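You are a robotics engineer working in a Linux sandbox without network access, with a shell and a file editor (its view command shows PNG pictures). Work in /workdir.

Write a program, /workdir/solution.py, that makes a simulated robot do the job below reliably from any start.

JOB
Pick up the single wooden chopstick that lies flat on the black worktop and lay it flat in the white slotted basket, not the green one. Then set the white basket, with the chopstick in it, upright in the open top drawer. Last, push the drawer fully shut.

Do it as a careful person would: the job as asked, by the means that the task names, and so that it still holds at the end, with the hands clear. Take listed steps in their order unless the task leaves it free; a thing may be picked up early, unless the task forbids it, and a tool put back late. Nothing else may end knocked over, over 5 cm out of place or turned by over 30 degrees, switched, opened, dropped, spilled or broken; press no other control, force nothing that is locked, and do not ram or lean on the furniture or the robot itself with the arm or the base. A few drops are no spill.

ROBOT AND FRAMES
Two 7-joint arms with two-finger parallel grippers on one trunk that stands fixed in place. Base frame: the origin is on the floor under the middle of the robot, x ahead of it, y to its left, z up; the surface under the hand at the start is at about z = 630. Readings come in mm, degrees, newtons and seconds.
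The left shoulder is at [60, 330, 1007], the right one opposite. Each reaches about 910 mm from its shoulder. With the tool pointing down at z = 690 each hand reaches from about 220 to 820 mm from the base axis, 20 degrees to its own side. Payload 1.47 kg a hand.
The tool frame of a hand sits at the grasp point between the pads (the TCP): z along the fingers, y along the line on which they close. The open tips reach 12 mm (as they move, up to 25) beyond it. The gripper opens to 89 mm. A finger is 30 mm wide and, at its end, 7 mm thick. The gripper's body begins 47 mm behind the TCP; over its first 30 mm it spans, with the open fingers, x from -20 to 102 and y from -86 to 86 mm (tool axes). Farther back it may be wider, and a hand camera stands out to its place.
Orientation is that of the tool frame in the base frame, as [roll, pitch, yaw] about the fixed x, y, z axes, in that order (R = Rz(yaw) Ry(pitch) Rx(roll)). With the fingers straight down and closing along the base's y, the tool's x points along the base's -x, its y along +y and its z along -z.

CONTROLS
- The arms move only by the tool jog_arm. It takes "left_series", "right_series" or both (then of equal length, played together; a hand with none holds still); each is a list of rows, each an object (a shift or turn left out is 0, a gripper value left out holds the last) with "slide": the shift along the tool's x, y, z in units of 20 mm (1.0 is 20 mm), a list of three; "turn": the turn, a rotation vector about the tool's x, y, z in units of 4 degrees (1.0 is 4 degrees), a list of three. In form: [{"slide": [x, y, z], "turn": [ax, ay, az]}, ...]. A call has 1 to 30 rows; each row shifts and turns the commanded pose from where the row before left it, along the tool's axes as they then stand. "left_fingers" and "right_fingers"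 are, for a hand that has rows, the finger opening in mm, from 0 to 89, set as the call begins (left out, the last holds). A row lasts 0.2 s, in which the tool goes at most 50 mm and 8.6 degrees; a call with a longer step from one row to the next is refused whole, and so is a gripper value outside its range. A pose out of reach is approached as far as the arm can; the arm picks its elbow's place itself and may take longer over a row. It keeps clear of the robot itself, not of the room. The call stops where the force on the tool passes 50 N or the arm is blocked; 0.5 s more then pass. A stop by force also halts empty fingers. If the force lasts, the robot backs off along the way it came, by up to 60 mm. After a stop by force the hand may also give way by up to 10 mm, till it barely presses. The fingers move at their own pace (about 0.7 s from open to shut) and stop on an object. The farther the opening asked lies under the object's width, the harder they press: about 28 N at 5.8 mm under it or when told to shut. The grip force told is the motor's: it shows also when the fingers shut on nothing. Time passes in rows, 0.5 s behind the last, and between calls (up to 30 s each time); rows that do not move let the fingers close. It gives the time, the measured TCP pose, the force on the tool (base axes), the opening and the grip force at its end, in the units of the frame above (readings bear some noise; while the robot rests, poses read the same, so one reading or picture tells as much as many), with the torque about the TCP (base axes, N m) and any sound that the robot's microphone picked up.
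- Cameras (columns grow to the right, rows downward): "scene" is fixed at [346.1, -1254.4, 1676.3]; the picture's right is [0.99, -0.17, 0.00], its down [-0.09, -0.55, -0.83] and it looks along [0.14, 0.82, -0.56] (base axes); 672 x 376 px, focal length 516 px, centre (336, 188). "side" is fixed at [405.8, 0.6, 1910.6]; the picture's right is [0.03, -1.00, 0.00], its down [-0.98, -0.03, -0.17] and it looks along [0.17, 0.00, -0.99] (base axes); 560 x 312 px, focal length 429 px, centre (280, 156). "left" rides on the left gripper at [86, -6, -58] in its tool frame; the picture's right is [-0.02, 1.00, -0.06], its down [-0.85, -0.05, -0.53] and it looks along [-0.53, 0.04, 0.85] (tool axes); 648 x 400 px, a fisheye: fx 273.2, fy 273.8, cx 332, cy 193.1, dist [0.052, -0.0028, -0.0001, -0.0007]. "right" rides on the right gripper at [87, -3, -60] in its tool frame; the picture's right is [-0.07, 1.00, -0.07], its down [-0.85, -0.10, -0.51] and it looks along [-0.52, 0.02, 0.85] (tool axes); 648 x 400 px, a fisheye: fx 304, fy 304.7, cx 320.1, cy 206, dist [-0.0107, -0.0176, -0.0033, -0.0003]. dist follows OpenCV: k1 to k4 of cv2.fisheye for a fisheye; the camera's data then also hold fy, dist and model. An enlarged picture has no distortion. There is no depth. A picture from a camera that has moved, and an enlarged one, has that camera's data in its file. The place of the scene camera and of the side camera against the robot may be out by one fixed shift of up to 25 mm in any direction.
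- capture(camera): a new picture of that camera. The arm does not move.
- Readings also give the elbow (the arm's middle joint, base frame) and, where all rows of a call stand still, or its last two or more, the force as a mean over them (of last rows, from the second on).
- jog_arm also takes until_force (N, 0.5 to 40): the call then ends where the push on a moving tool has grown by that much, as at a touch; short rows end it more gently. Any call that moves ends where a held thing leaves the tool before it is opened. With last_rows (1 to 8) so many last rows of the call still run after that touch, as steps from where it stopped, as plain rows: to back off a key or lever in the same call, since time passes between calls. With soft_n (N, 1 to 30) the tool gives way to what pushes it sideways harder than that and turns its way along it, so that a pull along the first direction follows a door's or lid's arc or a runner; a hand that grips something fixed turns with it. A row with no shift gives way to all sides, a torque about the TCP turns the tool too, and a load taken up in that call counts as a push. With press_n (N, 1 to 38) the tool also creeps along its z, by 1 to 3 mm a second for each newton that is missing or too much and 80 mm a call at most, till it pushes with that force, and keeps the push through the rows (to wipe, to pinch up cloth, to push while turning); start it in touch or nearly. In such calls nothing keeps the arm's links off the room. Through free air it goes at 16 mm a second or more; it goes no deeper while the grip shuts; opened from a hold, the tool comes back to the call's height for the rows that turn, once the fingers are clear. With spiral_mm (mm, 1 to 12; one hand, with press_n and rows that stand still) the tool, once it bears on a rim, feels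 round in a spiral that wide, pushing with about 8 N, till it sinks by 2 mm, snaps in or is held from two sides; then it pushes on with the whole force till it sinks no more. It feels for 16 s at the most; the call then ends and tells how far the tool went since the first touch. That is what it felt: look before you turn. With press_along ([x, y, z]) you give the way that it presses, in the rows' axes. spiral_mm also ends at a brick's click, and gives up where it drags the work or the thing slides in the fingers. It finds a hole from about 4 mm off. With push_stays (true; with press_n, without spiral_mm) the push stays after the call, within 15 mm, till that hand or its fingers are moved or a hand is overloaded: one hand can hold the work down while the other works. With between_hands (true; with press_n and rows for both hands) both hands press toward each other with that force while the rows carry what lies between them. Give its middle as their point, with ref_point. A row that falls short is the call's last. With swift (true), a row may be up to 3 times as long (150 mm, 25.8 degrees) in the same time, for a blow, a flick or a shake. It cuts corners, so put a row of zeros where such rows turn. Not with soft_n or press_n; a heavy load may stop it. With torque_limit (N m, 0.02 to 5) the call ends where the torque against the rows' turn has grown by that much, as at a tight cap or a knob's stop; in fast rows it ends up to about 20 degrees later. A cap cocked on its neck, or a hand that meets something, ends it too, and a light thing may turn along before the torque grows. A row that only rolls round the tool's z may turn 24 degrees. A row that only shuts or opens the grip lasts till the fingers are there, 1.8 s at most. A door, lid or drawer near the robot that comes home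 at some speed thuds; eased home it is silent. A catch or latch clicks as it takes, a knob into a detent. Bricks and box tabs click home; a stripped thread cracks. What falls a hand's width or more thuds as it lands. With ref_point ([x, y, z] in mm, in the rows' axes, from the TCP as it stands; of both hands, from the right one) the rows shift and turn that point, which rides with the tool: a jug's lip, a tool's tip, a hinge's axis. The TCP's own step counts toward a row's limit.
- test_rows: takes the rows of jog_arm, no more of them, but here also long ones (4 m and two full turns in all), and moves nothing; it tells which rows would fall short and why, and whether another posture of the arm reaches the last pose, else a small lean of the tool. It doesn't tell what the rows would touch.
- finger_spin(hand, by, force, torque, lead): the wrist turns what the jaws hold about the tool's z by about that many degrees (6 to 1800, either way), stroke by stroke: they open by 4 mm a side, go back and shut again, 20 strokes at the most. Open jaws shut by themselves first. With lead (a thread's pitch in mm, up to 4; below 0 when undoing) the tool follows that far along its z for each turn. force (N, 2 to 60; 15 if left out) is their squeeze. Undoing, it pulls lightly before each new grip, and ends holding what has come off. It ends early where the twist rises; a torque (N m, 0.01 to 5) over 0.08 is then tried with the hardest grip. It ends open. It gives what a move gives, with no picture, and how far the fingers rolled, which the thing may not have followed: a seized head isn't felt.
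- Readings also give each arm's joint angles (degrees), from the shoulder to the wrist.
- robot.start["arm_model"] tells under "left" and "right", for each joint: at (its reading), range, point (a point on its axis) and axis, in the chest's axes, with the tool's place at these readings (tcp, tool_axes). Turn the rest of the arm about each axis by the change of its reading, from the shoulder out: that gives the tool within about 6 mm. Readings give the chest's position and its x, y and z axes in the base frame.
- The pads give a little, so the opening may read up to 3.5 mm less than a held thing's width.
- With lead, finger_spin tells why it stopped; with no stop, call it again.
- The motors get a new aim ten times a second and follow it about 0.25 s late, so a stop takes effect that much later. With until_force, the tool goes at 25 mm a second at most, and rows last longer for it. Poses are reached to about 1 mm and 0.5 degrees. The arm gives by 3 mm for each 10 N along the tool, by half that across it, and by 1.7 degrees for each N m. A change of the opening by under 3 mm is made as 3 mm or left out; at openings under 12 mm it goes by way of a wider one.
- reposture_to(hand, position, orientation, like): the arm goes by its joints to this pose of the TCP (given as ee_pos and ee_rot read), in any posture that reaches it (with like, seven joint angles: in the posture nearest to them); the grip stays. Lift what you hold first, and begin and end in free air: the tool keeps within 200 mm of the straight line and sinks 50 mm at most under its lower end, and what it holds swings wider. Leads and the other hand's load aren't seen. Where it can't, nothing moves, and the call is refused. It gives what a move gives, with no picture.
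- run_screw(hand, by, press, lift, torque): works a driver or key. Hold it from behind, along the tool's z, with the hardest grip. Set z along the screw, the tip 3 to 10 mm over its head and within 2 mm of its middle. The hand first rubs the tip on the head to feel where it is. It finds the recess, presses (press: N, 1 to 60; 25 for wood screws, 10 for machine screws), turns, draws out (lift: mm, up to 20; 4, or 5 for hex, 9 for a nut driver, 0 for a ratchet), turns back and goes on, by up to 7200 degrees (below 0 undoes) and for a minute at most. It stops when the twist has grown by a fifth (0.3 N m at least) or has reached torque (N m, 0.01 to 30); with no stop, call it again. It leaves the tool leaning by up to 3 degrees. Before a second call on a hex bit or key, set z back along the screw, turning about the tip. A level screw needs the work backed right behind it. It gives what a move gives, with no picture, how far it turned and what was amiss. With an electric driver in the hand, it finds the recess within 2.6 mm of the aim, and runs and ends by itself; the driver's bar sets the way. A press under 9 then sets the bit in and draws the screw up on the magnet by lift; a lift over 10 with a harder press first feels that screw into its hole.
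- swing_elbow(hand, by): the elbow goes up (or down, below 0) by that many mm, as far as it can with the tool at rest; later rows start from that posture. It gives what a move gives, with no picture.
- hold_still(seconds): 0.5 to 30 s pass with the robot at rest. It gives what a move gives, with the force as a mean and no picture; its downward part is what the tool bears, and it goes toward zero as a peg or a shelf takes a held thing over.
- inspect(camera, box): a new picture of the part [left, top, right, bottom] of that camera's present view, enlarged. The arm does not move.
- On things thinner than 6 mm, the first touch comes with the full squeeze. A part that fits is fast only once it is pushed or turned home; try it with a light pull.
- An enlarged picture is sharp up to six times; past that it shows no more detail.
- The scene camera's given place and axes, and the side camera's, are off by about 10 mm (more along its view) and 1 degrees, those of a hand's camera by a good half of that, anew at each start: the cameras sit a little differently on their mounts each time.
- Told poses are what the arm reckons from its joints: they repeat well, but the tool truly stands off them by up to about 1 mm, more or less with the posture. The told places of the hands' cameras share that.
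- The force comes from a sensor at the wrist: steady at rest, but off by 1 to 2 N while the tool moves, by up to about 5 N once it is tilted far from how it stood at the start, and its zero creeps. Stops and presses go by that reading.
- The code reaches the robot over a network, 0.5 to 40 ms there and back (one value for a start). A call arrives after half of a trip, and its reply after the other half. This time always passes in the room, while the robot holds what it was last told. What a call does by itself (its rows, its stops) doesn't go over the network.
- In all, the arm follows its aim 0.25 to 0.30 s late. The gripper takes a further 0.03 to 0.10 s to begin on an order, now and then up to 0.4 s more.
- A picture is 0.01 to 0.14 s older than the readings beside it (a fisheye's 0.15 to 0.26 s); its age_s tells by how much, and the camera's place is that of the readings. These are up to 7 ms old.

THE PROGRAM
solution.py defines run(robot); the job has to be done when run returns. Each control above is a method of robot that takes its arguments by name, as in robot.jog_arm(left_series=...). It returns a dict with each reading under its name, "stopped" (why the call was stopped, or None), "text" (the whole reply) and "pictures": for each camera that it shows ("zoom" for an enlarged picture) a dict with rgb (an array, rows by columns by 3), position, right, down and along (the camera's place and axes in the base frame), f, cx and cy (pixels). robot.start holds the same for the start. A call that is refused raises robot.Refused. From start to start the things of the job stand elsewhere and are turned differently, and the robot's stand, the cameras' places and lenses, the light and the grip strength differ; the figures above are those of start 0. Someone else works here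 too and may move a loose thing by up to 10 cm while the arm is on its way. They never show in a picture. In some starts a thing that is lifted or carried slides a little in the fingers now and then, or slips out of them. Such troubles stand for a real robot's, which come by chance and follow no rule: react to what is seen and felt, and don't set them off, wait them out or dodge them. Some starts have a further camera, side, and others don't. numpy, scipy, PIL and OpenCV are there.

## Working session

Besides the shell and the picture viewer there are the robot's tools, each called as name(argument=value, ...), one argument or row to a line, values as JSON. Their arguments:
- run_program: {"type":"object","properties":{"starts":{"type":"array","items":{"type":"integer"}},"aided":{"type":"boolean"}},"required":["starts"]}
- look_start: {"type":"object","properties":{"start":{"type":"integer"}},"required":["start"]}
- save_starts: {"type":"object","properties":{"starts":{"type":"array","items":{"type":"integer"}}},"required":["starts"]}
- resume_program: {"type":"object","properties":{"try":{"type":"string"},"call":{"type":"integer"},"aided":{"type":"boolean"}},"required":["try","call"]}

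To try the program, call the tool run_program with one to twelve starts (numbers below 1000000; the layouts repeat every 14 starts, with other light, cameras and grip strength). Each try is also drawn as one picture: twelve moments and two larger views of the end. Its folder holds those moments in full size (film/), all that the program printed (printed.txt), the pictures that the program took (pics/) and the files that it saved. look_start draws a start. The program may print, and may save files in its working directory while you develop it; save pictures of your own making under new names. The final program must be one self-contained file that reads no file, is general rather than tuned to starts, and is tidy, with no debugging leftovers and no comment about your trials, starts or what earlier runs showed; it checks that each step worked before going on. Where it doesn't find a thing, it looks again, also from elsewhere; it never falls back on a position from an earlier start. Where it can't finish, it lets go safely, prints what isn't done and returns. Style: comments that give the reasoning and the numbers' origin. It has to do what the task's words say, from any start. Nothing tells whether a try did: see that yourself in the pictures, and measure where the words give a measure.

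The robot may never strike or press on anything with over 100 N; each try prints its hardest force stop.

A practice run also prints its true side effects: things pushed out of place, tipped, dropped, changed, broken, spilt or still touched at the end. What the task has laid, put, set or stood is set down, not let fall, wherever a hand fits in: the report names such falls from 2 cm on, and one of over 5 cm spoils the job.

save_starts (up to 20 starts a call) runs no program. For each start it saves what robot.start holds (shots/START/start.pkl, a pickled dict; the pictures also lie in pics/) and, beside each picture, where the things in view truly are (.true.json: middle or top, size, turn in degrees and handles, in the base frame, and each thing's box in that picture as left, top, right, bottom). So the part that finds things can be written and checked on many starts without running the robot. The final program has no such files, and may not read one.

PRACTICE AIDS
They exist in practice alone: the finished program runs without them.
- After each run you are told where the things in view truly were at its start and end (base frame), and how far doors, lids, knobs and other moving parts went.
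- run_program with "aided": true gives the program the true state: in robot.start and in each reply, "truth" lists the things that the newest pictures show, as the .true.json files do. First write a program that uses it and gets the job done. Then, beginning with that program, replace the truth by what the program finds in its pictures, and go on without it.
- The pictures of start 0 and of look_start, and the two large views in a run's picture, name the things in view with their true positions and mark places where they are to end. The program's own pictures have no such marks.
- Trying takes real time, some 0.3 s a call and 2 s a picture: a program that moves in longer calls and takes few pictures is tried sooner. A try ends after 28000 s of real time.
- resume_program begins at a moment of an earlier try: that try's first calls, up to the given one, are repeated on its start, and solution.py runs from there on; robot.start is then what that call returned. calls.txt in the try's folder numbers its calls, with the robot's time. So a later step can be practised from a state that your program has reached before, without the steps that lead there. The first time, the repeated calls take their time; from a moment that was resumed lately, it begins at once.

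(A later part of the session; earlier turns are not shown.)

```bash
cd /workdir; wc -l parts/*.py; cat build.sh; cat parts/10_head.py parts/40_arm.py
```

```text
   85 parts/10_head.py
  206 parts/20_view.py
  302 parts/30_things.py
  200 parts/40_arm.py
  218 parts/50_plan.py
  472 parts/60_job.py
 1483 total
cd /workdir; cat parts/*.py > lib.py; cp lib.py solution.py; [ "$1" = final ] || cat devwrap.py >> solution.py; python -m pyflakes lib.py 2>/dev/null; python -c "import lib"
"""Lay the chopstick in the white basket, set the basket in the drawer, shut the drawer.

Lengths are in mm, angles in degrees, forces in N.  The things are found by fitting their
outlines to the pictures of the hand cameras; the last millimetres of height come by touch.
"""
from collections import namedtuple
from itertools import product

import cv2
import numpy as np
from scipy.spatial.transform import Rotation

UP = np.array([0.0, 0.0, 1.0])

# The kitchen frame has its origin at the worktop's height over the handle of the shut drawer,
# u (x) into the cabinet and v (y) to the left.  Sizes are triangulated from pictures.
USUAL_WORKTOP_Z = 850.0    # seeds the first fit only; the true height is measured
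EDGE_U, EDGE_Z = 16.0, -40.0                      # lower front edge of the worktop
PANEL_OUT, PANEL_IN, PANEL_TOP, PANEL_HALF = 30.0, 47.0, -50.5, 314.5    # front of the drawer
SIDE_IN, SIDE_OUT, SIDE_TOP = 257.0, 272.0, -106.0                       # its side walls
FLOOR_Z = -220.0                                                         # its floor
HANDLE_U, HANDLE_Z, HANDLE_HALF = -5.0, -133.0, 70.0
TRAVEL = 420.0

# The basket, from the middle of its underside, x along it: length, width, corner radius, height.
RIM = (278.0, 106.5, 25.0, 47.0)
FOOT = (262.0, 88.0, 18.0, 2.0)
BASKET_FLOOR, FLOOR_LENGTH = 3.5, 254.0
SLOT_PITCH, SLOT_WIDTH, SLOT_LENGTH, SLOT_Z = 20.4, 7.5, 66.5, 1.5

BASKET_FOUND, BASKET_STILL = 0.62, 0.5    # see basket_quality

# The chopstick is bare tan wood but for a white and blue sleeve on its thick end.
STICK_LENGTH, STICK_RADIUS = 240.0, 3.5
SLEEVE_END = -40.0         # from the middle, toward the tip
TAN = 0.25                 # the wood is at least this much redder (log of red over blue) than grey
STICK_FOUND = 0.6          # other lines, like the worktop's shiny edge, come to 0.5 at the most

# The arm, from its arm_model: the wrist's middle lies 247 behind the TCP and 76 to the side, and
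# is 649 from the shoulder when the elbow is straight.
WRIST_BEHIND, WRIST_ASIDE = 247.0, 76.0
MOST_STRETCH, LEAST_STRETCH = 638.0, 290.0
MOST_TWIST = 150.0         # the last joint turns 175 each way; the rest is for the elbow's swing
TIP = 25.0                 # nearly shut fingers end so far beyond the TCP
WIDE_OPEN = 89.0


class Failed(Exception):
    """A step cannot be finished; the text tells why."""


def turn(axis, angle):
    """Rotation matrix about axis 0, 1 or 2 (x, y, z)."""
    c, s = np.cos(np.radians(angle)), np.sin(np.radians(angle))
    i, j = (axis + 1) % 3, (axis + 2) % 3
    matrix = np.eye(3)
    matrix[i, i], matrix[i, j], matrix[j, i], matrix[j, j] = c, -s, s, c
    return matrix


def along(heading):
    return turn(2, heading)[:, 0]


def heading_of(vector):
    return np.degrees(np.arctan2(vector[1], vector[0]))


def wrap(angle, period=360.0):
    return (angle + period / 2) % period - period / 2


def length(vectors):
    return np.linalg.norm(vectors, axis=-1)


def unit(vectors):
    return vectors / (length(vectors)[..., None] + 1e-9)


def lattice(*axes):
    """All combinations of the values on the axes, with the coordinates last."""
    return np.stack(np.meshgrid(*axes, indexing="ij"), -1).astype(float)


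# ---------------------------------------------------------------------------- the arms

class Pose(namedtuple("Pose", "place heading roll pitch")):
    """A TCP pose.  heading points to the camera's side of the hand; with no roll and pitch the
    fingers point down.  A pitch below 0 swings them toward the heading, a roll over 0 to its left.
    """

    @property
    def axes(self):
        return turn(2, self.heading) @ turn(0, self.roll) @ turn(1, self.pitch) * [1, -1, -1]

    def to_base(self, points):
        return np.asarray(points, float) @ self.axes.T + self.place

    def from_base(self, points):
        return (points - self.place) @ self.axes

    def shifted(self, by):
        return self._replace(place=self.place + by)


def pose_from(place, axes):
    angles = Rotation.from_matrix(axes * [1, -1, -1]).as_euler("ZXY", degrees=True)
    return Pose(np.array(place), *angles)


def posed(point, target, heading, roll, pitch):
    """The pose with this turn that puts a point given in the tool frame on the target."""
    pose = Pose(np.zeros(3), heading, roll, pitch)
    return pose.shifted(target - pose.to_base(point))


def tip_reach(opening):
    """How far the fingers end beyond the TCP; they swing on links."""
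    return np.interp(opening, [25, 40, 60, WIDE_OPEN], [TIP, 24.2, 20.7, 12.0])


def tip_height(pose, opening):
    """The height of the fingers' lowest corner."""
    corners = lattice([-15, 15], [-opening / 2 - 7, opening / 2 + 7], [tip_reach(opening)])
    return pose.to_base(corners)[..., 2].min()


def resting(pose, opening, z):
    """The pose raised or lowered so that the fingers just touch the height z."""
    return pose.shifted((z - tip_height(pose, opening)) * UP)


def hand_spheres(opening):
    """The hand at openings up to 50 as spheres (x, y, z, radius), measured from pictures of it."""
    half = opening / 2
    blocks = (([-11, 0, 11], half + 3.5, [21], 4), ([-8, 8], half + 7, [8, -4, -16], 7),  # fingers
              ([-7, 7], half + 20, [-28], 8), ([-7, 7], 0.9 * half + 44, [-44], 8),      # knuckles
              ([-18, 0, 18], 40, [-60, -80, -100], 12), ([-18, 18], 15, [-60, -80], 12),  # body
              ([-21, 0, 21], 32, [-120, -140], 16), ([0], 0, [-130, -160, -190], 38),
              ([-45], 8, [-88, -102, -116], 11),                     # box opposite the camera
              ([88], 6, [-70], 19), ([60], 0, [-98], 12))            # camera and its stalk
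    return np.vstack([lattice(xs, sorted({y, -y}), zs, [r]).reshape(-1, 4) for xs, y, zs, r in blocks])


class Arm:
    """One arm: where it can go, how to get there, and its camera."""

    def __init__(self, robot, name):
        self.robot, self.name, self.reading = robot, name, robot.start
        self.side = 1 if name == "left" else -1
        self.shoulder = np.array(robot.start["chest position"]) + [60, 330 * self.side, 0]
        self.finger_pictures, self.camera_shift = [], np.zeros(3)
        self.calibrate(robot.start["pictures"][name])

    def read(self, key):
        return self.reading[f"{self.name}_{key}"]

    @property
    def pose(self):
        axes = Rotation.from_euler("xyz", self.read("ee_rot"), degrees=True).as_matrix()
        return pose_from(self.read("ee_pos"), axes)

    def flange(self, pose):
        return pose.to_base([0, 0, -WRIST_BEHIND])

    def stretch(self, pose):
        """From the shoulder to the wrist's middle, which the arm turns toward the shoulder."""
        x, y, z = pose.from_base(self.shoulder)
        return np.hypot(np.hypot(x, y) - WRIST_ASIDE, z + WRIST_BEHIND)

    def twist(self, pose):
        """About the last joint's angle: 0 with the camera on the side away from the shoulder."""
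        x, y, _ = pose.from_base(self.shoulder)
        return np.degrees(np.arctan2(-y, -x))

    def strain(self, pose):
        """A cost that grows toward the arm's limits, and is infinite beyond them."""
        stretch, twist = self.stretch(pose), abs(self.twist(pose))
        if not LEAST_STRETCH < stretch < MOST_STRETCH or twist > MOST_TWIST:
            return np.inf
        return max(stretch - MOST_STRETCH + 30, 0) / 15 + max(twist - 110, 0) / 30

    def in_reach(self, pose):
        """The pose, moved level as far as it takes to be in reach and 260 off the shoulder."""
        gap = (self.shoulder - self.flange(pose)) * [1, 1, 0]
        inward = unit(gap)
        pose = pose.shifted(inward * min(length(gap) - 260, 0))
        for _ in range(4):
            pose = pose.shifted(inward * max(self.stretch(pose) - MOST_STRETCH - 2, 0))
        return pose

    def unwound(self, start, goal):
        """The goal, its heading counted so that the last joint stays off its stops on the way."""
        joint = self.side * self.read("joint angles")[6]
        twist = joint + wrap(self.twist(start) - joint)
        bearings = [heading_of(self.flange(pose) - self.shoulder) for pose in (start, goal)]
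        rough = start.heading + self.twist(goal) - twist + wrap(bearings[1] - bearings[0])
        return goal._replace(heading=rough + wrap(goal.heading - rough))

    def jog(self, rows, opening=None, **options):
        if opening is not None:
            options[f"{self.name}_fingers"] = float(opening)
        self.reading = self.robot.jog_arm(**{f"{self.name}_series": rows}, **options)
        return self.reading["stopped"]

    def follow(self, poses, opening=None, until_force=None):
        """Goes through the poses, a row each.  Tells whether it was stopped by the touch asked."""
        options = {"until_force": until_force} if until_force else {}
        for first in range(0, len(poses), 30):
            rows, before = [], self.pose
            for pose in poses[first:first + 30]:
                twist = Rotation.from_matrix(before.axes.T @ pose.axes).as_rotvec(degrees=True)
                rows.append({"slide": (before.from_base(pose.place) / 20).tolist(),
                             "turn": (twist / 4).tolist()})
                before = pose
            stopped = self.jog(rows, opening, **options)
            if stopped and until_force and "as much as was asked" in stopped:
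                return True
            if stopped:
                raise Failed(f"the {self.name} arm was stopped: {stopped}")
        return False

    def move(self, goal, opening=None, step=40.0):
        """A straight, eased move through free air, by up to step mm and step / 5 degrees a row."""
        start = self.pose
        start, goal = (np.r_[p.place, p[1:]] for p in (start, self.unwound(start, goal)))
        change = goal - start
        rows = np.pi / 2 * max(length(change[:3]), 5 * length(change[3:])) / step    # eased: pi / 2
        legs = int(rows / 28) + 1
        eased = (1 - np.cos(np.linspace(0, np.pi, int(rows / legs) + 3)[1:])) / 2
        for leg in range(legs):
            way = start + change * ((leg + eased[:, None]) / legs)
            self.follow([self.in_reach(Pose(w[:3], *w[3:])) for w in way], opening)
        if length(self.pose.place - self.in_reach(Pose(goal[:3], *goal[3:])).place) > 15:
            raise Failed(f"the {self.name} arm did not get where it was sent")

    def feel(self, goal, force=3.0, step=4.0, opening=None):
        """Goes straight toward the goal till the push grows by the force; tells if it did."""
        start = self.pose
        rows = int(length(goal.place - start.place) / step) + 1
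        way = np.linspace(start.place, goal.place, rows + 1)[1:]
        return self.follow([goal._replace(place=place) for place in way], opening, force)

    def set_fingers(self, opening):
        self.jog([{}] * 3, opening)

    def calibrate(self, picture):
        pose = self.pose
        self.finger_pictures.append((picture, pose.place, pose.axes, self.read("opening")))
        self.camera_shift = camera_shift(self.finger_pictures)

    def view_of(self, picture):
        """The view of a picture taken in the present pose, without what the fingers cover."""
        pose, half = self.pose, self.read("opening") / 2
        view = View(picture, pose.axes @ self.camera_shift)
        tip = tip_reach(2 * half)
        for side in (1, -1):
            corners = lattice([-16, 16], side * (half + np.array([-1, 15])), [tip + 1, tip - 50])
            view.hide(pose.to_base(corners.reshape(-1, 3)))
        return view

    def look(self, calibrate=False):
        # A picture is up to 0.26 s old and the arm trails by 0.3 s, so it is let settle first.
        self.jog([{}])
        picture = self.robot.capture(camera=self.name)["pictures"][self.name]
        if calibrate:
            self.calibrate(picture)
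        return self.view_of(picture)

    def look_pose(self, target, distance, swing=0.0):
        """The camera aimed at the target, from as nearly straight above as the arm reaches."""
        heading = heading_of(target - self.shoulder) + swing
        for pitch in range(-30, -71, -5):    # the camera is tilted by 30 against the fingers
            pose = posed([87 - 0.5 * distance, 0, 0.866 * distance - 60], target, heading, 0, pitch)
            if self.stretch(pose) < MOST_STRETCH - 15:
                break
        return pose

    def park_pose(self):
        """Beside its own shoulder, high and out of the other arm's way."""
        bearing = 70 * self.side
        return Pose(self.shoulder + 330 * along(bearing) + 120 * UP, bearing - 110 * self.side, 0, 0)
```

```bash
cd /workdir; cat parts/50_plan.py; cat devwrap.py
```

```text
# ---------------------------------------------------------------------------- planning

def box_distance(points, low, high):
    """From points to a box with these corners; below 0 inside it."""
    outside = np.maximum(np.subtract(low, points), np.subtract(points, high))
    return length(np.maximum(outside, 0)) + np.minimum(outside.max(-1), 0)


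def basket_clearance(pose, spheres, basket):
    """The hand's least distance from the basket's walls, taken 8 thick for the tabs on them."""
    points = basket.from_base(pose.to_base(spheres[:, :3]))
    rise = np.clip(points[:, 2] / RIM[3], 0, 1)[:, None]
    long, wide, radius, _ = (FOOT + rise * np.subtract(RIM, FOOT)).T
    core = np.stack([long / 2 - radius, wide / 2 - radius], 1)
    aside = box_distance(points[:, :2], -core, core) - radius
    return (np.hypot(np.maximum(abs(aside - 2) - 4, 0), np.maximum(points[:, 2] - RIM[3] - 1, 0))
            - spheres[:, 3]).min()


def tightness(clearance, least, ample):
    """A cost that grows as a clearance shrinks from ample, and is infinite under the least."""
    return np.inf if clearance < least else 4 * max(ample - clearance, 0) / (ample - least)


Choice = namedtuple("Choice", "cost pose details", defaults=(None, None))
NO_CHOICE = Choice(np.inf)


def cheapest(choices):
    return min([NO_CHOICE, *choices], key=lambda choice: choice.cost)


# How the chopstick is held: the hand's pitch, +1 if the tip points to the camera's side and -1 if
# the sleeve does, and how far from its middle toward that side the fingers hold it.
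StickGrip = namedtuple("StickGrip", "pitch way offset")


def pinch_point(pitch):
    """Where the held chopstick's axis is in the tool frame: a pitched hand grips by a corner."""
    return np.array([max(pitch / 2, -8), 0, TIP - 3])


def landmark_in_sight(grip):
    """Whether the camera sees an end of the bare wood of the held chopstick, with room to slip."""
    lean = np.radians(-grip.pitch)
    camera = np.array([87, 82]) - [pinch_point(grip.pitch)[0], 0]    # ahead of and over the pinch
    ahead, over = camera @ [[np.cos(lean), np.sin(lean)], [-np.sin(lean), np.cos(lean)]]
    farthest = ahead + over * np.tan(lean + np.radians(4))    # its picture ends 4 degrees on
    return any(32 < grip.way * mark - grip.offset < farthest - 10
               for mark in (SLEEVE_END, STICK_LENGTH / 2))


def plan_stick_pick(arm, grip, stick, level, basket):
    """The best pose to take the chopstick in; details is the opening to come down with.

    For more reach the hand may roll a little or stand askew, as shutting turns the chopstick.
    """
    heading = stick.heading + 90 - 90 * grip.way
    target = stick.place + grip.offset * along(heading)
    choices = []
    for roll, skew in product((0, 8, -8), (0, 12, -12, 24, -24, 36, -36, 48, -48)):
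        opening = 22 + 0.65 * abs(skew)    # a finger is 30 wide
        pose = posed(pinch_point(grip.pitch), target, heading + skew, roll, grip.pitch)
        pose = resting(pose, opening, level)
        cost = arm.strain(pose) + abs(roll) / 5 + (skew / 15) ** 2
        if cost < cheapest(choices).cost:
            cost += tightness(basket_clearance(pose, hand_spheres(opening), basket), 2, 10)
            choices.append(Choice(cost, pose, opening))
    return cheapest(choices)


LAY_OPENING = 16.0


def plan_stick_lay(arm, grip, basket):
    """The best pose that lays the held chopstick along the basket's floor."""
    choices = []
    for flip, roll, aside in product((0, 180), (0, 8, -8, 15, -15), (0, 10, -10)):
        heading = basket.heading + flip
        target = basket.to_base([0, aside, BASKET_FLOOR]) + grip.offset * along(heading)
        pose = posed(pinch_point(grip.pitch), target + STICK_RADIUS * UP, heading, roll, grip.pitch)
        pose = resting(pose, 2 * STICK_RADIUS, target[2])
        cost = arm.strain(pose) + abs(roll) / 8 + abs(aside) / 20
        if cost < cheapest(choices).cost:
            cost += tightness(basket_clearance(pose, hand_spheres(LAY_OPENING), basket), 2, 10)
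            choices.append(Choice(cost, pose))
    return cheapest(choices)


def plan_stick(arm, stick, level, basket, extra_cost, with_lay=True):
    """The best grip (in details) that serves both to pick the chopstick up and to lay it in."""
    best = NO_CHOICE
    for grip in map(StickGrip._make, product((0, -10, -20, -28, -35), (1, -1), range(-80, 61, 20))):
        cost = -grip.pitch / 15 + abs(grip.offset) / 50 + extra_cost(grip)
        if cost < best.cost and landmark_in_sight(grip):
            cost += plan_stick_lay(arm, grip, basket).cost if with_lay else 0
            if cost < best.cost:
                pick = plan_stick_pick(arm, grip, stick, level, basket)
                best = cheapest([best, Choice(cost + pick.cost, pick.pose, grip)])
    return best


# How the basket is held: the bearing of the pinched wall from its middle (0 and 180 are the
# ends), +1 or -1 for the way along that wall that the camera is on, how far that way from the
# wall's middle the fingers hold it, and the hand's pitch.
BasketGrip = namedtuple("BasketGrip", "wall way offset pitch")
WALL_LEAN = 11.0
WALL_OPENING = 22.0
CARRY_HEIGHT = 30.0        # clears the worktop and the drawer's front, and is no height to fall


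def wall_pose(grip, basket):
    """The pose that pinches the wall's top 30 mm, the pads leaning as the wall does."""
    half = (RIM[1] if grip.wall % 180 else RIM[0]) / 2
    z = RIM[3] - 29 + 15 * np.sin(np.radians(-grip.pitch))    # no corner reaches the chopstick
    outward = half - 1 - (RIM[3] - z) * np.tan(np.radians(WALL_LEAN))
    tips = basket.to_base(turn(2, grip.wall) @ [outward, grip.way * grip.offset, z])
    return posed([0, 0, TIP], tips, basket.heading + grip.wall + 90 * grip.way,
                 WALL_LEAN * grip.way, grip.pitch)


def basket_grips():
    """Grips with their own costs; the fingers keep to the straight wall, between its tabs."""
    for grip in map(BasketGrip._make, product((90, 270, 0, 180), (1, -1), (0, 20, -20, 38, -38),
                                              (0, -10, 10, -20, -30))):
        lean, long_wall = np.radians(-grip.pitch), grip.wall % 180 > 0
        at_rim = abs(grip.offset - 22 * np.tan(lean)) + 15 / np.cos(lean)
        if at_rim < (56 if long_wall else 29):
            yield grip, abs(grip.pitch) / 15 + abs(grip.offset) / 40 + 2.5 * (not long_wall)


def carried(pose, basket, goal):
    """The pose of a hand that holds the basket in this pose, once it has taken it to the goal."""
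    spin = goal.axes @ basket.axes.T
    return pose_from(goal.place + spin @ (pose.place - basket.place), spin @ pose.axes)


def plan_drawer_place(arm, pose, basket, kitchen):
    """The best pose to set the basket on the drawer's floor from straight above, its length across
    the drawer; details is the basket there."""
    front = PANEL_IN - kitchen.opening
    obstacles = [([EDGE_U - 3, -2000, -999], [999, 2000, 0]),    # the worktop and all under it
                 ([front - 17, -PANEL_HALF, -999], [front, PANEL_HALF, PANEL_TOP]),
                 ([front, SIDE_IN, -999], [999, SIDE_OUT, SIDE_TOP]),
                 ([front, -SIDE_OUT, -999], [999, -SIDE_IN, SIDE_TOP])]
    spots = lattice(np.arange(front + 85, EDGE_U - 60, 5), np.arange(-80, 81, 20), [FLOOR_Z])
    spots = spots.reshape(-1, 3)
    choices = []
    for flip in (90, -90):
        there = Basket(*kitchen.to_base([0, 0, 0]), kitchen.heading + flip)
        hand = carried(pose, basket, there)
        spheres = hand_spheres(WALL_OPENING)
        points = np.vstack([hand.to_base(spheres[:, :3]), hand.to_base(spheres[:, :3] - [0, 0, 35]),
                            there.to_base(RIM_POINTS[::3])])
        radii = np.r_[spheres[:, 3], spheres[:, 3], np.full(len(RIM_POINTS[::3]), 6)]    # 6: tabs
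        points = kitchen.from_base(points) + spots[:, None]
        clearances = np.min([box_distance(points, *box) - radii for box in obstacles], (0, 2))
        for spot, clearance in zip(spots, clearances):
            cost = tightness(clearance, 7, 30) + abs(spot[1]) / 150
            if cost < cheapest(choices).cost:
                goal = Basket(*kitchen.to_base(spot), there.heading)
                end = carried(pose, basket, goal)
                cost += max(arm.strain(end), arm.strain(end.shifted((CARRY_HEIGHT - FLOOR_Z) * UP)))
                choices.append(Choice(cost + abs(arm.twist(end) - arm.twist(pose)) / 120, end, goal))
    return cheapest(choices)


def plan_worktop_place(arm, pose, basket, spot):
    """The better of the two poses that set the basket on the spot; details is the basket there."""
    choices = []
    for flip in (0, 180):
        goal = spot._replace(heading=spot.heading + flip)
        end = carried(pose, basket, goal)
        cost = arm.strain(end) + abs(arm.twist(end) - arm.twist(pose)) / 120
        choices.append(Choice(cost, end, goal))
    return cheapest(choices)


def plan_basket(arm, basket, plan_place, extra_cost):
    """The best grip (in details) for which plan_place(arm, pose, basket) has a place as well."""
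    picks = []
    for grip, cost in basket_grips():
        pose = wall_pose(grip, basket)
        picks.append(Choice(cost + arm.strain(pose) + extra_cost(grip), pose, grip))
    best = NO_CHOICE
    for pick in sorted(picks, key=lambda choice: choice.cost):
        if pick.cost < best.cost:
            cost = pick.cost + plan_place(arm, pick.pose, basket).cost
            best = cheapest([best, pick._replace(cost=cost)])
    return best


PUSH_Z = -85.0             # between the top of the drawer's front and its handle


def push_pose(kitchen, v, skew, opening):
    """Shut fingertips on the drawer's front when it is so far open.

    Near the robot there is room only for a steep hand; at the end it must lie nearly level to
    pass under the worktop's overhang.
    """
    pitch = np.interp(opening, [70, 270], [-70, -20])
    return posed([15, 0, TIP - 1], kitchen.to_base([PANEL_OUT - opening, v, PUSH_Z]),
                 kitchen.heading + skew, 0, pitch)


def plan_push(arm, kitchen):
    """The line to push along, as near the handle as the arm allows; details are v and the skew."""
    other_shoulder = arm.shoulder - [0, 660 * arm.side, 0]
    choices = []
    for v, skew in product(range(-240, 241, 40), (0, 15, -15, 30, -30)):
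        poses = [push_pose(kitchen, v, skew, o) for o in np.linspace(kitchen.opening + 35, -5, 8)]
        room = min(length(arm.flange(pose) - other_shoulder) for pose in poses)
        cost = max(map(arm.strain, poses)) + tightness(room, 220, 330) + abs(v) / 100 + abs(skew) / 15
        choices.append(Choice(cost, poses[0], (v, skew)))
    return cheapest(choices)



# ======== DEV ONLY
import pickle as _pk, time as _tm, functools as _ft
np.set_printoptions(precision=1,suppress=True,linewidth=220)
_LOG=open('log.txt','w'); _PICS=[]; _T={}
def _fmt(x):
    if isinstance(x,(float,np.floating)): return '%.2f'%x if abs(x)<3 else '%.1f'%x
    if isinstance(x,np.ndarray): return str(x) if x.size<10 else 'arr'
    if isinstance(x,(tuple,list)): return type(x).__name__.replace('tuple','').replace('list','')+'('+','.join(map(_fmt,x))+')'
    if isinstance(x,View): return 'view'
    if callable(x) or isinstance(x,(Arm,Job)): return '.'
    return str(x)
def _log(*a): print(*map(_fmt,a),file=_LOG,flush=True)
class _Robot:
    def __init__(s,r): s._r=r; s.start=r.start; s.Refused=r.Refused; s.n=0; s.last=r.start
    def __getattr__(s,name):
        def call(**k):
            r=getattr(s._r,name)(**k); s.n+=1
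            if name=='jog_arm':
                s.last=r; h='left' if 'left_series' in k else 'right'
                ex={a:v for a,v in r.items() if not any(a.startswith(p) for p in('left_','right_','chest','pictures','text','truth','time')) and v is not None and 'allow a turn' not in a}
                if len(k[h+'_series'])>1 or ex: _log('   #%d'%s.n,'t',r['time'],h[0],len(k[h+'_series']),{a:v for a,v in k.items() if 'series' not in a} or '',np.array(r[h+'_ee_pos']),'F',np.array(r[h+'_force']),'o',r[h+'_opening'],'q',np.array(r[h+'_joint angles']).round().astype(int),ex or '')
            elif r.get('pictures'):
                _PICS.append(dict(n=s.n,pic=list(r['pictures'].values())[0],cam=k['camera'],r={a:v for a,v in s.last.items() if a!='pictures'},truth=r.get('truth'),cal={a.name:a.camera_shift for a in _T['job'].arms},kitchen=tuple(_T['job'].kitchen or ())))
                tr={t['name']+(str(i) if t.get('tilt',0)>25 and t['name']=='chopstick' else ''):t for i,t in enumerate(r.get('truth') or [])}
                _log('   #%d'%s.n,'PIC',len(_PICS)-1,*[(n,np.array(tr[n].get('top',tr[n].get('centre'))),tr[n].get('yaw'),tr[n].get('foot_top_z','')) for n in('chopstick','white basket') if n in tr],'tilt',tr.get('slotted basket',{}).get('tilt'))
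            return r
        return call
def _trace(f,name,extra=None):
    @_ft.wraps(f)
    def g(*a,**k):
        try: r=f(*a,**k)
        except Failed as e: _log(name,'FAILED',e); raise
        _log(name,'->',r,*(extra(a,r) if extra and r is not None else ()))
        return r
    return g
for _n in('find_kitchen','find_stick','held_offset','camera_shift'): globals()[_n]=_trace(globals()[_n],_n)
find_white_basket=_trace(find_white_basket,'find_white_basket',lambda a,r:('q',basket_quality(a[0],r)))
for _n in 'measure_drawer best_arm touch_down hover_over_stick hover_over_basket pick_stick stick_is_in move_basket shut_drawer bring_basket_nearer see_held_basket lay_stick'.split(): setattr(Job,_n,_trace(getattr(Job,_n),_n,(lambda a,r:(a[0].kitchen,)) if _n in('measure_drawer','pick_stick') else (lambda a,r:('exp',a[1],'q',basket_quality(_T['view'],r))) if _n=='see_held_basket' else None))
Job.see_basket=_trace(Job.see_basket,'see_basket',lambda a,r:('q',basket_quality(a[1],r)))
_look=Arm.look
def _l(s,*a,**k): _T['view']=_look(s,*a,**k); return _T['view']
Arm.look=_l
_init=Job.__init__
def _i(s,r): _T['job']=s; _init(s,r)
Job.__init__=_i
_run=run
def run(robot):
    try: _run(_Robot(robot))
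    finally: _pk.dump(_PICS,open('pics.pkl','wb'))
```

```bash
cd /workdir; cat parts/60_job.py
```

```text
# ---------------------------------------------------------------------------- the job

HOVER = 70.0               # fingertips so high over the worktop clear the baskets' rims by 20
ATTEMPTS = 6


def held_offset(view, pose, grip):
    """How far from its middle the chopstick is held, by an end of its bare wood; None if unseen."""
    s, offsets = np.arange(-130, 131), grip.offset + np.arange(-45, 46)
    way, beside = turn(2, pose.heading).T[:2]
    pinch = pose.to_base(pinch_point(grip.pitch))
    best = (0.0, None)
    for aside in (0, -2, 2):
        wood = stick_evidence(view, pinch + aside * beside, way, s[-1])[0] * (s > 18)
        on_stick = grip.way * (s + offsets[:, None])
        match = np.where((on_stick > SLEEVE_END) & (on_stick <= STICK_LENGTH / 2), wood, -wood).sum(1)
        fitting = offsets[match > match.max() - 1]
        if np.ptp(fitting) < 5 and match.max() > max(best[0], 0.7 * abs(wood).sum()):
            best = (match.max(), fitting.mean())
    return best[1]


def has_moved(before, after):
    return length(after.place - before.place) > 12 or abs(wrap(after.heading - before.heading, 180)) > 6


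class Job:
    def __init__(self, robot):
        self.robot = robot
        self.arms = [Arm(robot, "left"), Arm(robot, "right")]
        self.arm = self.arms[0]    # one arm works, the other is parked
        self.kitchen = self.basket = self.stick = self.overview = None
        self.failures = []         # grips that did not work; the next plan avoids them

    # ---- looking

    def change_to(self, arm):
        if arm is not self.arm:
            self.rise()
            self.arm.move(self.arm.park_pose())
            self.arm = arm

    def rise(self):
        """Up and clear of everything, so that a straight move from here is safe."""
        pose = self.arm.pose
        lack = self.kitchen.z + 130 - tip_height(pose, self.arm.read("opening"))
        if lack > 5:
            self.arm.move(pose.shifted(lack * UP), step=20)

    def look_at(self, target, distance, swing=0.0):
        """A picture from above with the empty hand; it also refines the camera's place."""
        self.rise()
        self.arm.move(self.arm.look_pose(target, distance, swing), WIDE_OPEN)
        return self.arm.look(calibrate=len(self.arm.finger_pictures) < 3)

    def first_views(self):
        pictures = self.robot.start["pictures"]
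        for arm in self.arms[::-1]:
            yield arm.view_of(pictures[arm.name])
        for arm, bearing in product(self.arms[::-1], (0, 35, -35)):
            target = arm.shoulder * [1, 1, 0] + 420 * along(bearing) + USUAL_WORKTOP_Z * UP
            arm.move(arm.look_pose(target, 420))
            yield arm.look(calibrate=True)
            arm.move(arm.park_pose())

    def get_bearings(self):
        self.kitchen = next(filter(None, map(find_kitchen, self.first_views())), None)
        if self.kitchen is None:
            raise Failed("the open drawer was not found")
        self.arms[1].move(self.arms[1].park_pose())

    def measure_drawer(self):
        """The kitchen from over the drawer, with the camera of the hand that will work there."""
        for swing, v in ((0, 60), (30, 0), (-30, 120)):
            view = self.look_at(self.kitchen.to_base([-self.kitchen.opening / 2, v, -50]), 370, swing)
            found = find_kitchen(view)
            if found and length(np.subtract(found[:3], self.kitchen[:3])) < 80:
                self.kitchen = Kitchen(*fit_edges([view], kitchen_edges, [*found[:2], self.kitchen.z,
                                                  *found[3:]], [10, 10, 1.5, 1, 10], (5, 3, 2, 2)))
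                return view
        raise Failed("the drawer was not seen well from above")

    def on_worktop(self, stick):
        return EDGE_U + 15 < self.kitchen.from_base(stick.place)[0] < 600

    def level(self, place):
        return np.array([*place[:2], self.kitchen.z])

    def survey(self, with_stick):
        """Finds the things along the worktop, from one place after another till it has them."""
        self.basket = self.stick = None
        for v, swing in ((480, 0), (230, 0), (750, 0), (400, 35), (600, -35), (0, 0), (950, 0)):
            target = self.kitchen.to_base([150, v, 0])
            view = self.look_at(target, 400, swing)
            if self.basket is None:
                self.basket, self.overview = find_white_basket(view, target, 480), view
            if with_stick and self.stick is None:
                self.stick = find_stick(view, target, 480, self.on_worktop)
            if self.basket and with_stick and self.stick is None:
                self.stick = self.stick_in(view, self.basket)
            if self.basket and (self.stick or not with_stick):
                return
        raise Failed(f"the {'chopstick' if self.basket else 'white basket'} was not found")

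    def see_basket(self, view):
        """The basket in a close view: where it was, or up to 10 cm off if it has been moved."""
        seed = Basket(*self.level(self.basket.place), self.basket.heading)
        basket = fit_basket(view, seed)
        if basket_quality(view, basket) < (BASKET_FOUND if has_moved(seed, basket) else BASKET_STILL):
            basket = find_white_basket(view, seed.place, 300)
        return basket

    @staticmethod
    def stick_in(view, basket):
        """The chopstick over the basket's floor; its white sleeve counts for little there."""
        def inside(stick):
            return (abs(basket.from_base(stick.place)[:2]) < [80, RIM[1] / 2]).all()

        return find_stick(view, basket.to_base([0, 0, BASKET_FLOOR]), 170, inside, 0.3)

    @staticmethod
    def lies_flat(stick, basket):
        """Both its ends are over the floor, with 4 mm allowed for the measuring."""
        core = np.array([FLOOR_LENGTH, FOOT[1] - 6]) / 2 - FOOT[2]
        return box_distance(basket.from_base(stick_ends(stick))[:, :2], -core, core).max() < FOOT[2] + 4

    # ---- moving near things

    def reluctance(self, grip):
        return 3.0 * self.failures.count(grip)

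    def best_arm(self, plan):
        """Puts the arm with the better plan(arm) to work; changing arms counts as a cost."""
        choice = plan(self.arm)
        other = self.arms[self.arm is self.arms[0]]
        if choice.cost > 6 and plan(other).cost < choice.cost - 6:
            self.change_to(other)
            return plan(other)
        return choice

    def touch_down(self, pose, opening=None, force=3.0):
        """Lowers the hand to the pose till it touches; returns how far over the pose that was.

        The last 10 mm go at 5 mm/s, so that the arm's lag of 0.3 s adds only a few newtons.
        """
        arm = self.arm
        for height, step in ((25, 5), (10, 5), (-10, 1)):
            goal = arm.in_reach(pose.shifted(height * UP))
            if goal.place[2] < arm.pose.place[2] and arm.feel(goal, force, step, opening):
                break
        return arm.pose.place[2] - pose.place[2]

    def lift(self, height, step=12.0):
        self.arm.move(self.arm.pose.shifted(height * UP), step=step)

    # ---- the chopstick

    def stick_level(self):
        inside = abs(self.basket.from_base(self.stick.place)[:2]) < np.array(FOOT[:2]) / 2
        return self.kitchen.z + BASKET_FLOOR * inside.all()

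    def plan_stick(self, arm):
        return plan_stick(arm, self.stick, self.stick_level(), self.basket, self.reluctance)

    def hover_over_stick(self, plan):
        """Looks again from just above, and follows the chopstick if it has been moved."""
        for _ in range(4):
            self.arm.move(plan.pose.shifted(HOVER * UP), WIDE_OPEN)
            view, before = self.arm.look(), self.stick
            level = self.stick_level()
            self.stick = find_stick(view, np.r_[before.place[:2], level], 240, self.on_worktop,
                                    STICK_FOUND if level == self.kitchen.z else 0.3)
            if self.stick is None:
                raise Failed("the chopstick was no longer there")
            pick = plan_stick_pick(self.arm, plan.details, self.stick, self.stick_level(), self.basket)
            if pick.pose and not has_moved(before, self.stick) and not has_moved(plan.pose, pick.pose):
                return plan.details, pick
            plan = self.plan_stick(self.arm)
            if plan.pose is None:
                break
        raise Failed("the chopstick was moved out of the planned reach")

    def pick_stick(self, grip, pick):
        """Pinches the chopstick with the fingertips half a millimetre over the worktop."""
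        arm, opening = self.arm, pick.details
        early = self.touch_down(pick.pose, opening)
        if abs(early) > 9:
            raise Failed("the fingers did not come down on the worktop beside the chopstick")
        level = tip_height(arm.pose, opening)
        if opening > 25 or abs(pick.pose.roll) > 1:
            # Shutting changes the tips' height here, so they feel for the worktop once more.
            arm.move(resting(arm.pose, 14, max(level + 0.5, tip_height(arm.pose, 14))), 14)
            arm.set_fingers(14)
            self.touch_down(resting(arm.pose, 14, level))
        arm.move(arm.pose.shifted(0.5 * UP))
        arm.set_fingers(0)
        if arm.read("opening") < 2:    # it is 5.5 to 8 thick, and the pads give by up to 3.5
            raise Failed("the fingers shut on nothing")
        self.kitchen = self.kitchen._replace(z=self.kitchen.z + level - self.stick_level())
        return grip

    def see_held_stick(self, grip):
        """A view past the held chopstick, and the grip as it is now."""
        arm = self.arm
        view, pose = arm.look(), arm.pose
        offset = held_offset(view, pose, grip)
        if arm.read("opening") < 2 or offset is None:
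            raise Failed("the chopstick slipped in the fingers")
        corners = lattice([-120 - offset, 120 - offset], [-6, 6], [0]).reshape(-1, 3)
        for part in np.linspace(0, 1, 8)[:-1]:    # in pieces, as the fisheye bends it
            piece = np.vstack([corners[:2] + (corners[2:] - corners[:2]) * f for f in (part, part + 1 / 7)])
            view.hide(pose.to_base(pinch_point(grip.pitch)) + piece @ turn(2, pose.heading).T)
        return view, grip._replace(offset=offset)

    def lay_stick(self, grip):
        """Carries the held chopstick over the basket, looks, and lays it on the basket's floor."""
        arm = self.arm
        for _ in range(5):
            lay = plan_stick_lay(arm, grip, self.basket)
            if lay.pose is None:
                raise Failed("the basket was moved out of the planned reach")
            arm.move(lay.pose.shifted(HOVER * UP), step=25)
            view, grip = self.see_held_stick(grip)
            basket = self.see_basket(view)
            if basket is None:
                self.lift(120)
                view, grip = self.see_held_stick(grip)
                basket = self.see_basket(view)
            if basket is None:
                raise Failed("the basket was no longer there")
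            self.basket = Basket(*self.level(basket.place), wrap(basket.heading - self.basket.heading, 180) + self.basket.heading)
            aim = plan_stick_lay(arm, grip, self.basket)
            if aim.pose is None or has_moved(lay.pose, aim.pose):
                continue
            arm.move(aim.pose.shifted(HOVER * UP), step=12)
            if self.touch_down(aim.pose, force=5.0) > 7:
                self.lift(HOVER - 10)
                continue
            self.lift(0.5 + abs(aim.pose.roll) / 10)    # room for the lower finger to open
            arm.set_fingers(LAY_OPENING)
            self.lift(HOVER)
            return
        raise Failed("the chopstick did not go down onto the basket's floor")

    def put_stick_back(self, pose):
        """Lays the chopstick, if the hand still has it, where it was taken from, and lets go."""
        arm = self.arm
        if 2 < arm.read("opening") < 10:
            self.lift(max(pose.place[2] + HOVER - arm.pose.place[2], 0))
            arm.move(pose.shifted(HOVER * UP), step=25)
            self.touch_down(pose)
            self.lift(1)
        arm.set_fingers(max(arm.read("opening"), LAY_OPENING))

    def stick_is_in(self):
        """Checks from above that the chopstick lies flat in the basket."""
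        for swing in (0, 40):
            view = self.look_at(self.basket.place, 270, swing)
            basket = self.see_basket(view)
            stick = basket and self.stick_in(view, basket)
            if stick:
                self.basket, self.stick = basket, stick
                return self.lies_flat(stick, basket)
        return False

    def stick_into_basket(self):
        self.survey(with_stick=True)
        if self.lies_flat(self.stick, self.basket) and self.stick_is_in() and not self.failures:
            return
        plan = self.best_arm(self.plan_stick)
        if plan.pose is None:
            self.bring_basket_nearer()
            self.survey(with_stick=True)
            plan = self.best_arm(self.plan_stick)
        if plan.pose is None:
            raise Failed("the chopstick is out of reach")
        grip, pick = self.hover_over_stick(plan)
        try:
            self.pick_stick(grip, pick)
            _, held = self.see_held_stick(grip)
            self.lift(HOVER)
            self.lay_stick(held)
        except Failed:
            self.failures.append(grip)
            self.put_stick_back(pick.pose)
            raise
        if not self.stick_is_in():
            raise Failed("the chopstick does not lie flat in the basket")

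    # ---- the basket

    def is_free(self, spot):
        """Whether the overview shows bare worktop all over the spot, but for the basket itself."""
        points = spot.to_base(lattice(np.arange(-150, 151, 10), np.arange(-65, 66, 10), [0]).reshape(-1, 3))
        others = (abs(self.basket.from_base(points)[:, :2]) > np.array(RIM[:2]) / 2 + 35).any(1)
        light = self.overview.at(self.overview.log, points)[others & self.overview.sees(points)]
        strip_light = self.overview.at(self.overview.log, self.kitchen.to_base(
            lattice(np.arange(50, 150, 10), np.arange(0, 900, 10), [0])))
        return (light > np.median(strip_light) + 0.7).sum() < 6

    def bring_basket_nearer(self):
        """Sets the empty basket where the hand that takes the chopstick can lay it in."""
        stick_points = np.linspace(*stick_ends(self.stick), 13)
        spots = [Basket(*self.kitchen.to_base([u, v, 0]), self.kitchen.heading + heading)
                 for u, heading in ((90, 90), (170, 0)) for v in range(100, 901, 30)]
        for spot in sorted(spots, key=lambda spot: length(spot.place - self.basket.place)):
            half = np.array(RIM[:2]) / 2
            apart = box_distance(spot.from_base(stick_points)[:, :2], -half, half).min()
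            if apart > 45 and self.is_free(spot) and any(
                    plan_stick(arm, self.stick, self.kitchen.z, spot, self.reluctance).pose
                    for arm in self.arms):
                def plan_place(arm, pose, basket):
                    return plan_worktop_place(arm, pose, basket, spot)

                if any(plan_basket(arm, self.basket, plan_place, self.reluctance).pose
                       for arm in self.arms):
                    return self.move_basket(plan_place)
        raise Failed("no grip reaches both the chopstick and the basket")

    def hover_over_basket(self, plan_place):
        """Looks again from just above the wall, and follows the basket if it has been moved."""
        def plan(arm):
            return plan_basket(arm, self.basket, plan_place, self.reluctance)

        for _ in range(4):
            pick = self.best_arm(plan)
            if pick.pose is None:
                raise Failed("the basket is out of reach")
            self.arm.move(pick.pose.shifted(HOVER * UP), WIDE_OPEN)
            before, basket = self.basket, self.see_basket(self.arm.look())
            if basket is None:
                raise Failed("the basket was no longer there")
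            heading = before.heading + wrap(basket.heading - before.heading, 180)
            self.basket = basket._replace(z=self.kitchen.z, heading=heading)
            if not has_moved(before, basket):
                return pick.details, wall_pose(pick.details, self.basket)
        raise Failed("the basket did not stay in its place")

    def see_held_basket(self, expected):
        """Where the basket is that the hand should be holding; it may have slid or tilted."""
        view = self.arm.look()
        fits = [Basket(*fit_edges([view], basket_edges, [*expected.to_base([x, 0, z]), *expected[3:]],
                                  [8, 8, 8, 3, 6, 6, 0], (24, 16, 10, 7, 5, 3, 3)))
                for x, z in product((0, -7, 7), (0, -12))]
        basket = max(fits, key=lambda fit: basket_quality(view, fit))
        if basket_quality(view, basket) < 0.3:
            raise Failed("the basket slipped in the fingers")
        return basket

    def move_basket(self, plan_place):
        """Pinches a wall of the basket and sets it down where plan_place has room for it."""
        grip, pick = self.hover_over_basket(plan_place)
        arm = self.arm
        try:
            arm.move(pick.shifted(40 * UP), WALL_OPENING, step=12)
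            if arm.feel(pick):
                raise Failed("the fingers came down on the basket")
            arm.set_fingers(0)
            self.carry_basket(plan_place)
        except Failed:
            self.failures.append(grip)
            self.put_basket_back(pick)
            raise

    def carry_basket(self, plan_place):
        arm, basket = self.arm, self.basket
        pose = arm.pose

        def go(goal, step=20.0):
            nonlocal pose, basket
            arm.move(goal, step=step)
            pose, basket = arm.pose, follow(pose, basket, arm.pose)

        go(pose.shifted(CARRY_HEIGHT * UP), 8)
        basket = self.see_held_basket(basket)
        if basket.z < self.kitchen.z + CARRY_HEIGHT / 2:
            raise Failed("the basket did not come up with the hand")
        # It is drawn to the worktop's front before it turns: the other things stand behind it.
        u, v, _ = self.kitchen.from_base(basket.place)
        go(pose.shifted(along(self.kitchen.heading) * min(120 - u, 0)))
        for _ in range(4):
            place = plan_place(arm, pose, basket)
            if place.pose is None:
                raise Failed("the basket slid too far in the fingers")
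            above = place.pose.shifted((self.kitchen.z + CARRY_HEIGHT - place.details.z) * UP)
            if not has_moved(pose, above):
                break
            go(above)
            basket = self.see_held_basket(basket)
        go(above, 8)
        if abs(self.touch_down(place.pose)) > 12:
            raise Failed("the basket did not come down on its place")
        self.release_basket()
        self.basket = place.details

    def release_basket(self):
        """Opens, and draws the fingers out along the leaning wall."""
        arm = self.arm
        arm.set_fingers(WALL_OPENING - 4)
        arm.move(arm.pose._replace(place=arm.pose.to_base([0, 0, -35])), step=8)
        self.rise()

    def put_basket_back(self, pick):
        arm = self.arm
        if arm.read("opening") < 10:
            self.lift(max(pick.place[2] + CARRY_HEIGHT - arm.pose.place[2], 0))
            arm.move(pick.shifted(CARRY_HEIGHT * UP), step=20)
            self.touch_down(pick)
        self.release_basket()

    def basket_in_drawer(self, view):
        """The basket, if it stands upright on the drawer's floor."""
        middle = self.kitchen.to_base([-self.kitchen.opening / 2 + 40, 0, FLOOR_Z])
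        return find_white_basket(view, middle, 330)

    def basket_into_drawer(self):
        def plan_place(arm, pose, basket):
            return plan_drawer_place(arm, pose, basket, self.kitchen)

        self.measure_drawer()
        self.move_basket(plan_place)
        view = self.look_at(self.basket.place, 480)
        basket = self.basket_in_drawer(view)
        stick = basket and self.stick_in(view, basket)
        if not stick:
            raise Failed("the basket with the chopstick was not seen in the drawer")

    # ---- the drawer

    def shut_drawer(self):
        plan = self.best_arm(lambda arm: plan_push(arm, self.kitchen))
        if plan.pose is None:
            raise Failed("the drawer's front is out of reach")
        arm, kitchen = self.arm, self.kitchen

        def at(opening):
            return push_pose(kitchen, *plan.details, opening)

        self.rise()
        arm.move(plan.pose.shifted(170 * UP), 0)
        if arm.feel(plan.pose, step=5):
            raise Failed("the hand met something in front of the drawer")
        arm.follow([at(opening) for opening in np.arange(kitchen.opening + 30, 15, -6)])
        arm.feel(at(-25), force=15, step=1)
        gap = PANEL_OUT - kitchen.from_base(arm.pose.to_base([15, 0, TIP - 1]))[0]
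        arm.move(at(60), step=12)
        self.rise()
        if gap > 8:
            raise Failed(f"the drawer stopped {gap:.0f} mm short of shut")


def follow(pose, basket, new_pose):
    """The basket that is held in the pose, once the hand has gone on to the new pose."""
    spin = new_pose.axes @ pose.axes.T
    angles = Rotation.from_matrix(spin @ basket.axes).as_euler("ZXY", degrees=True)
    return Basket(*new_pose.place + spin @ (basket.place - pose.place), *angles, basket.growth)


def run(robot):
    job = Job(robot)
    job.get_bearings()
    for step in (job.stick_into_basket, job.basket_into_drawer, job.shut_drawer):
        for attempt in range(1):
            try:
                step()
                break
            except Failed as trouble:
                print(step.__name__, trouble)
        else:
            return
    job.arm.move(job.arm.park_pose())
    print("done")
```

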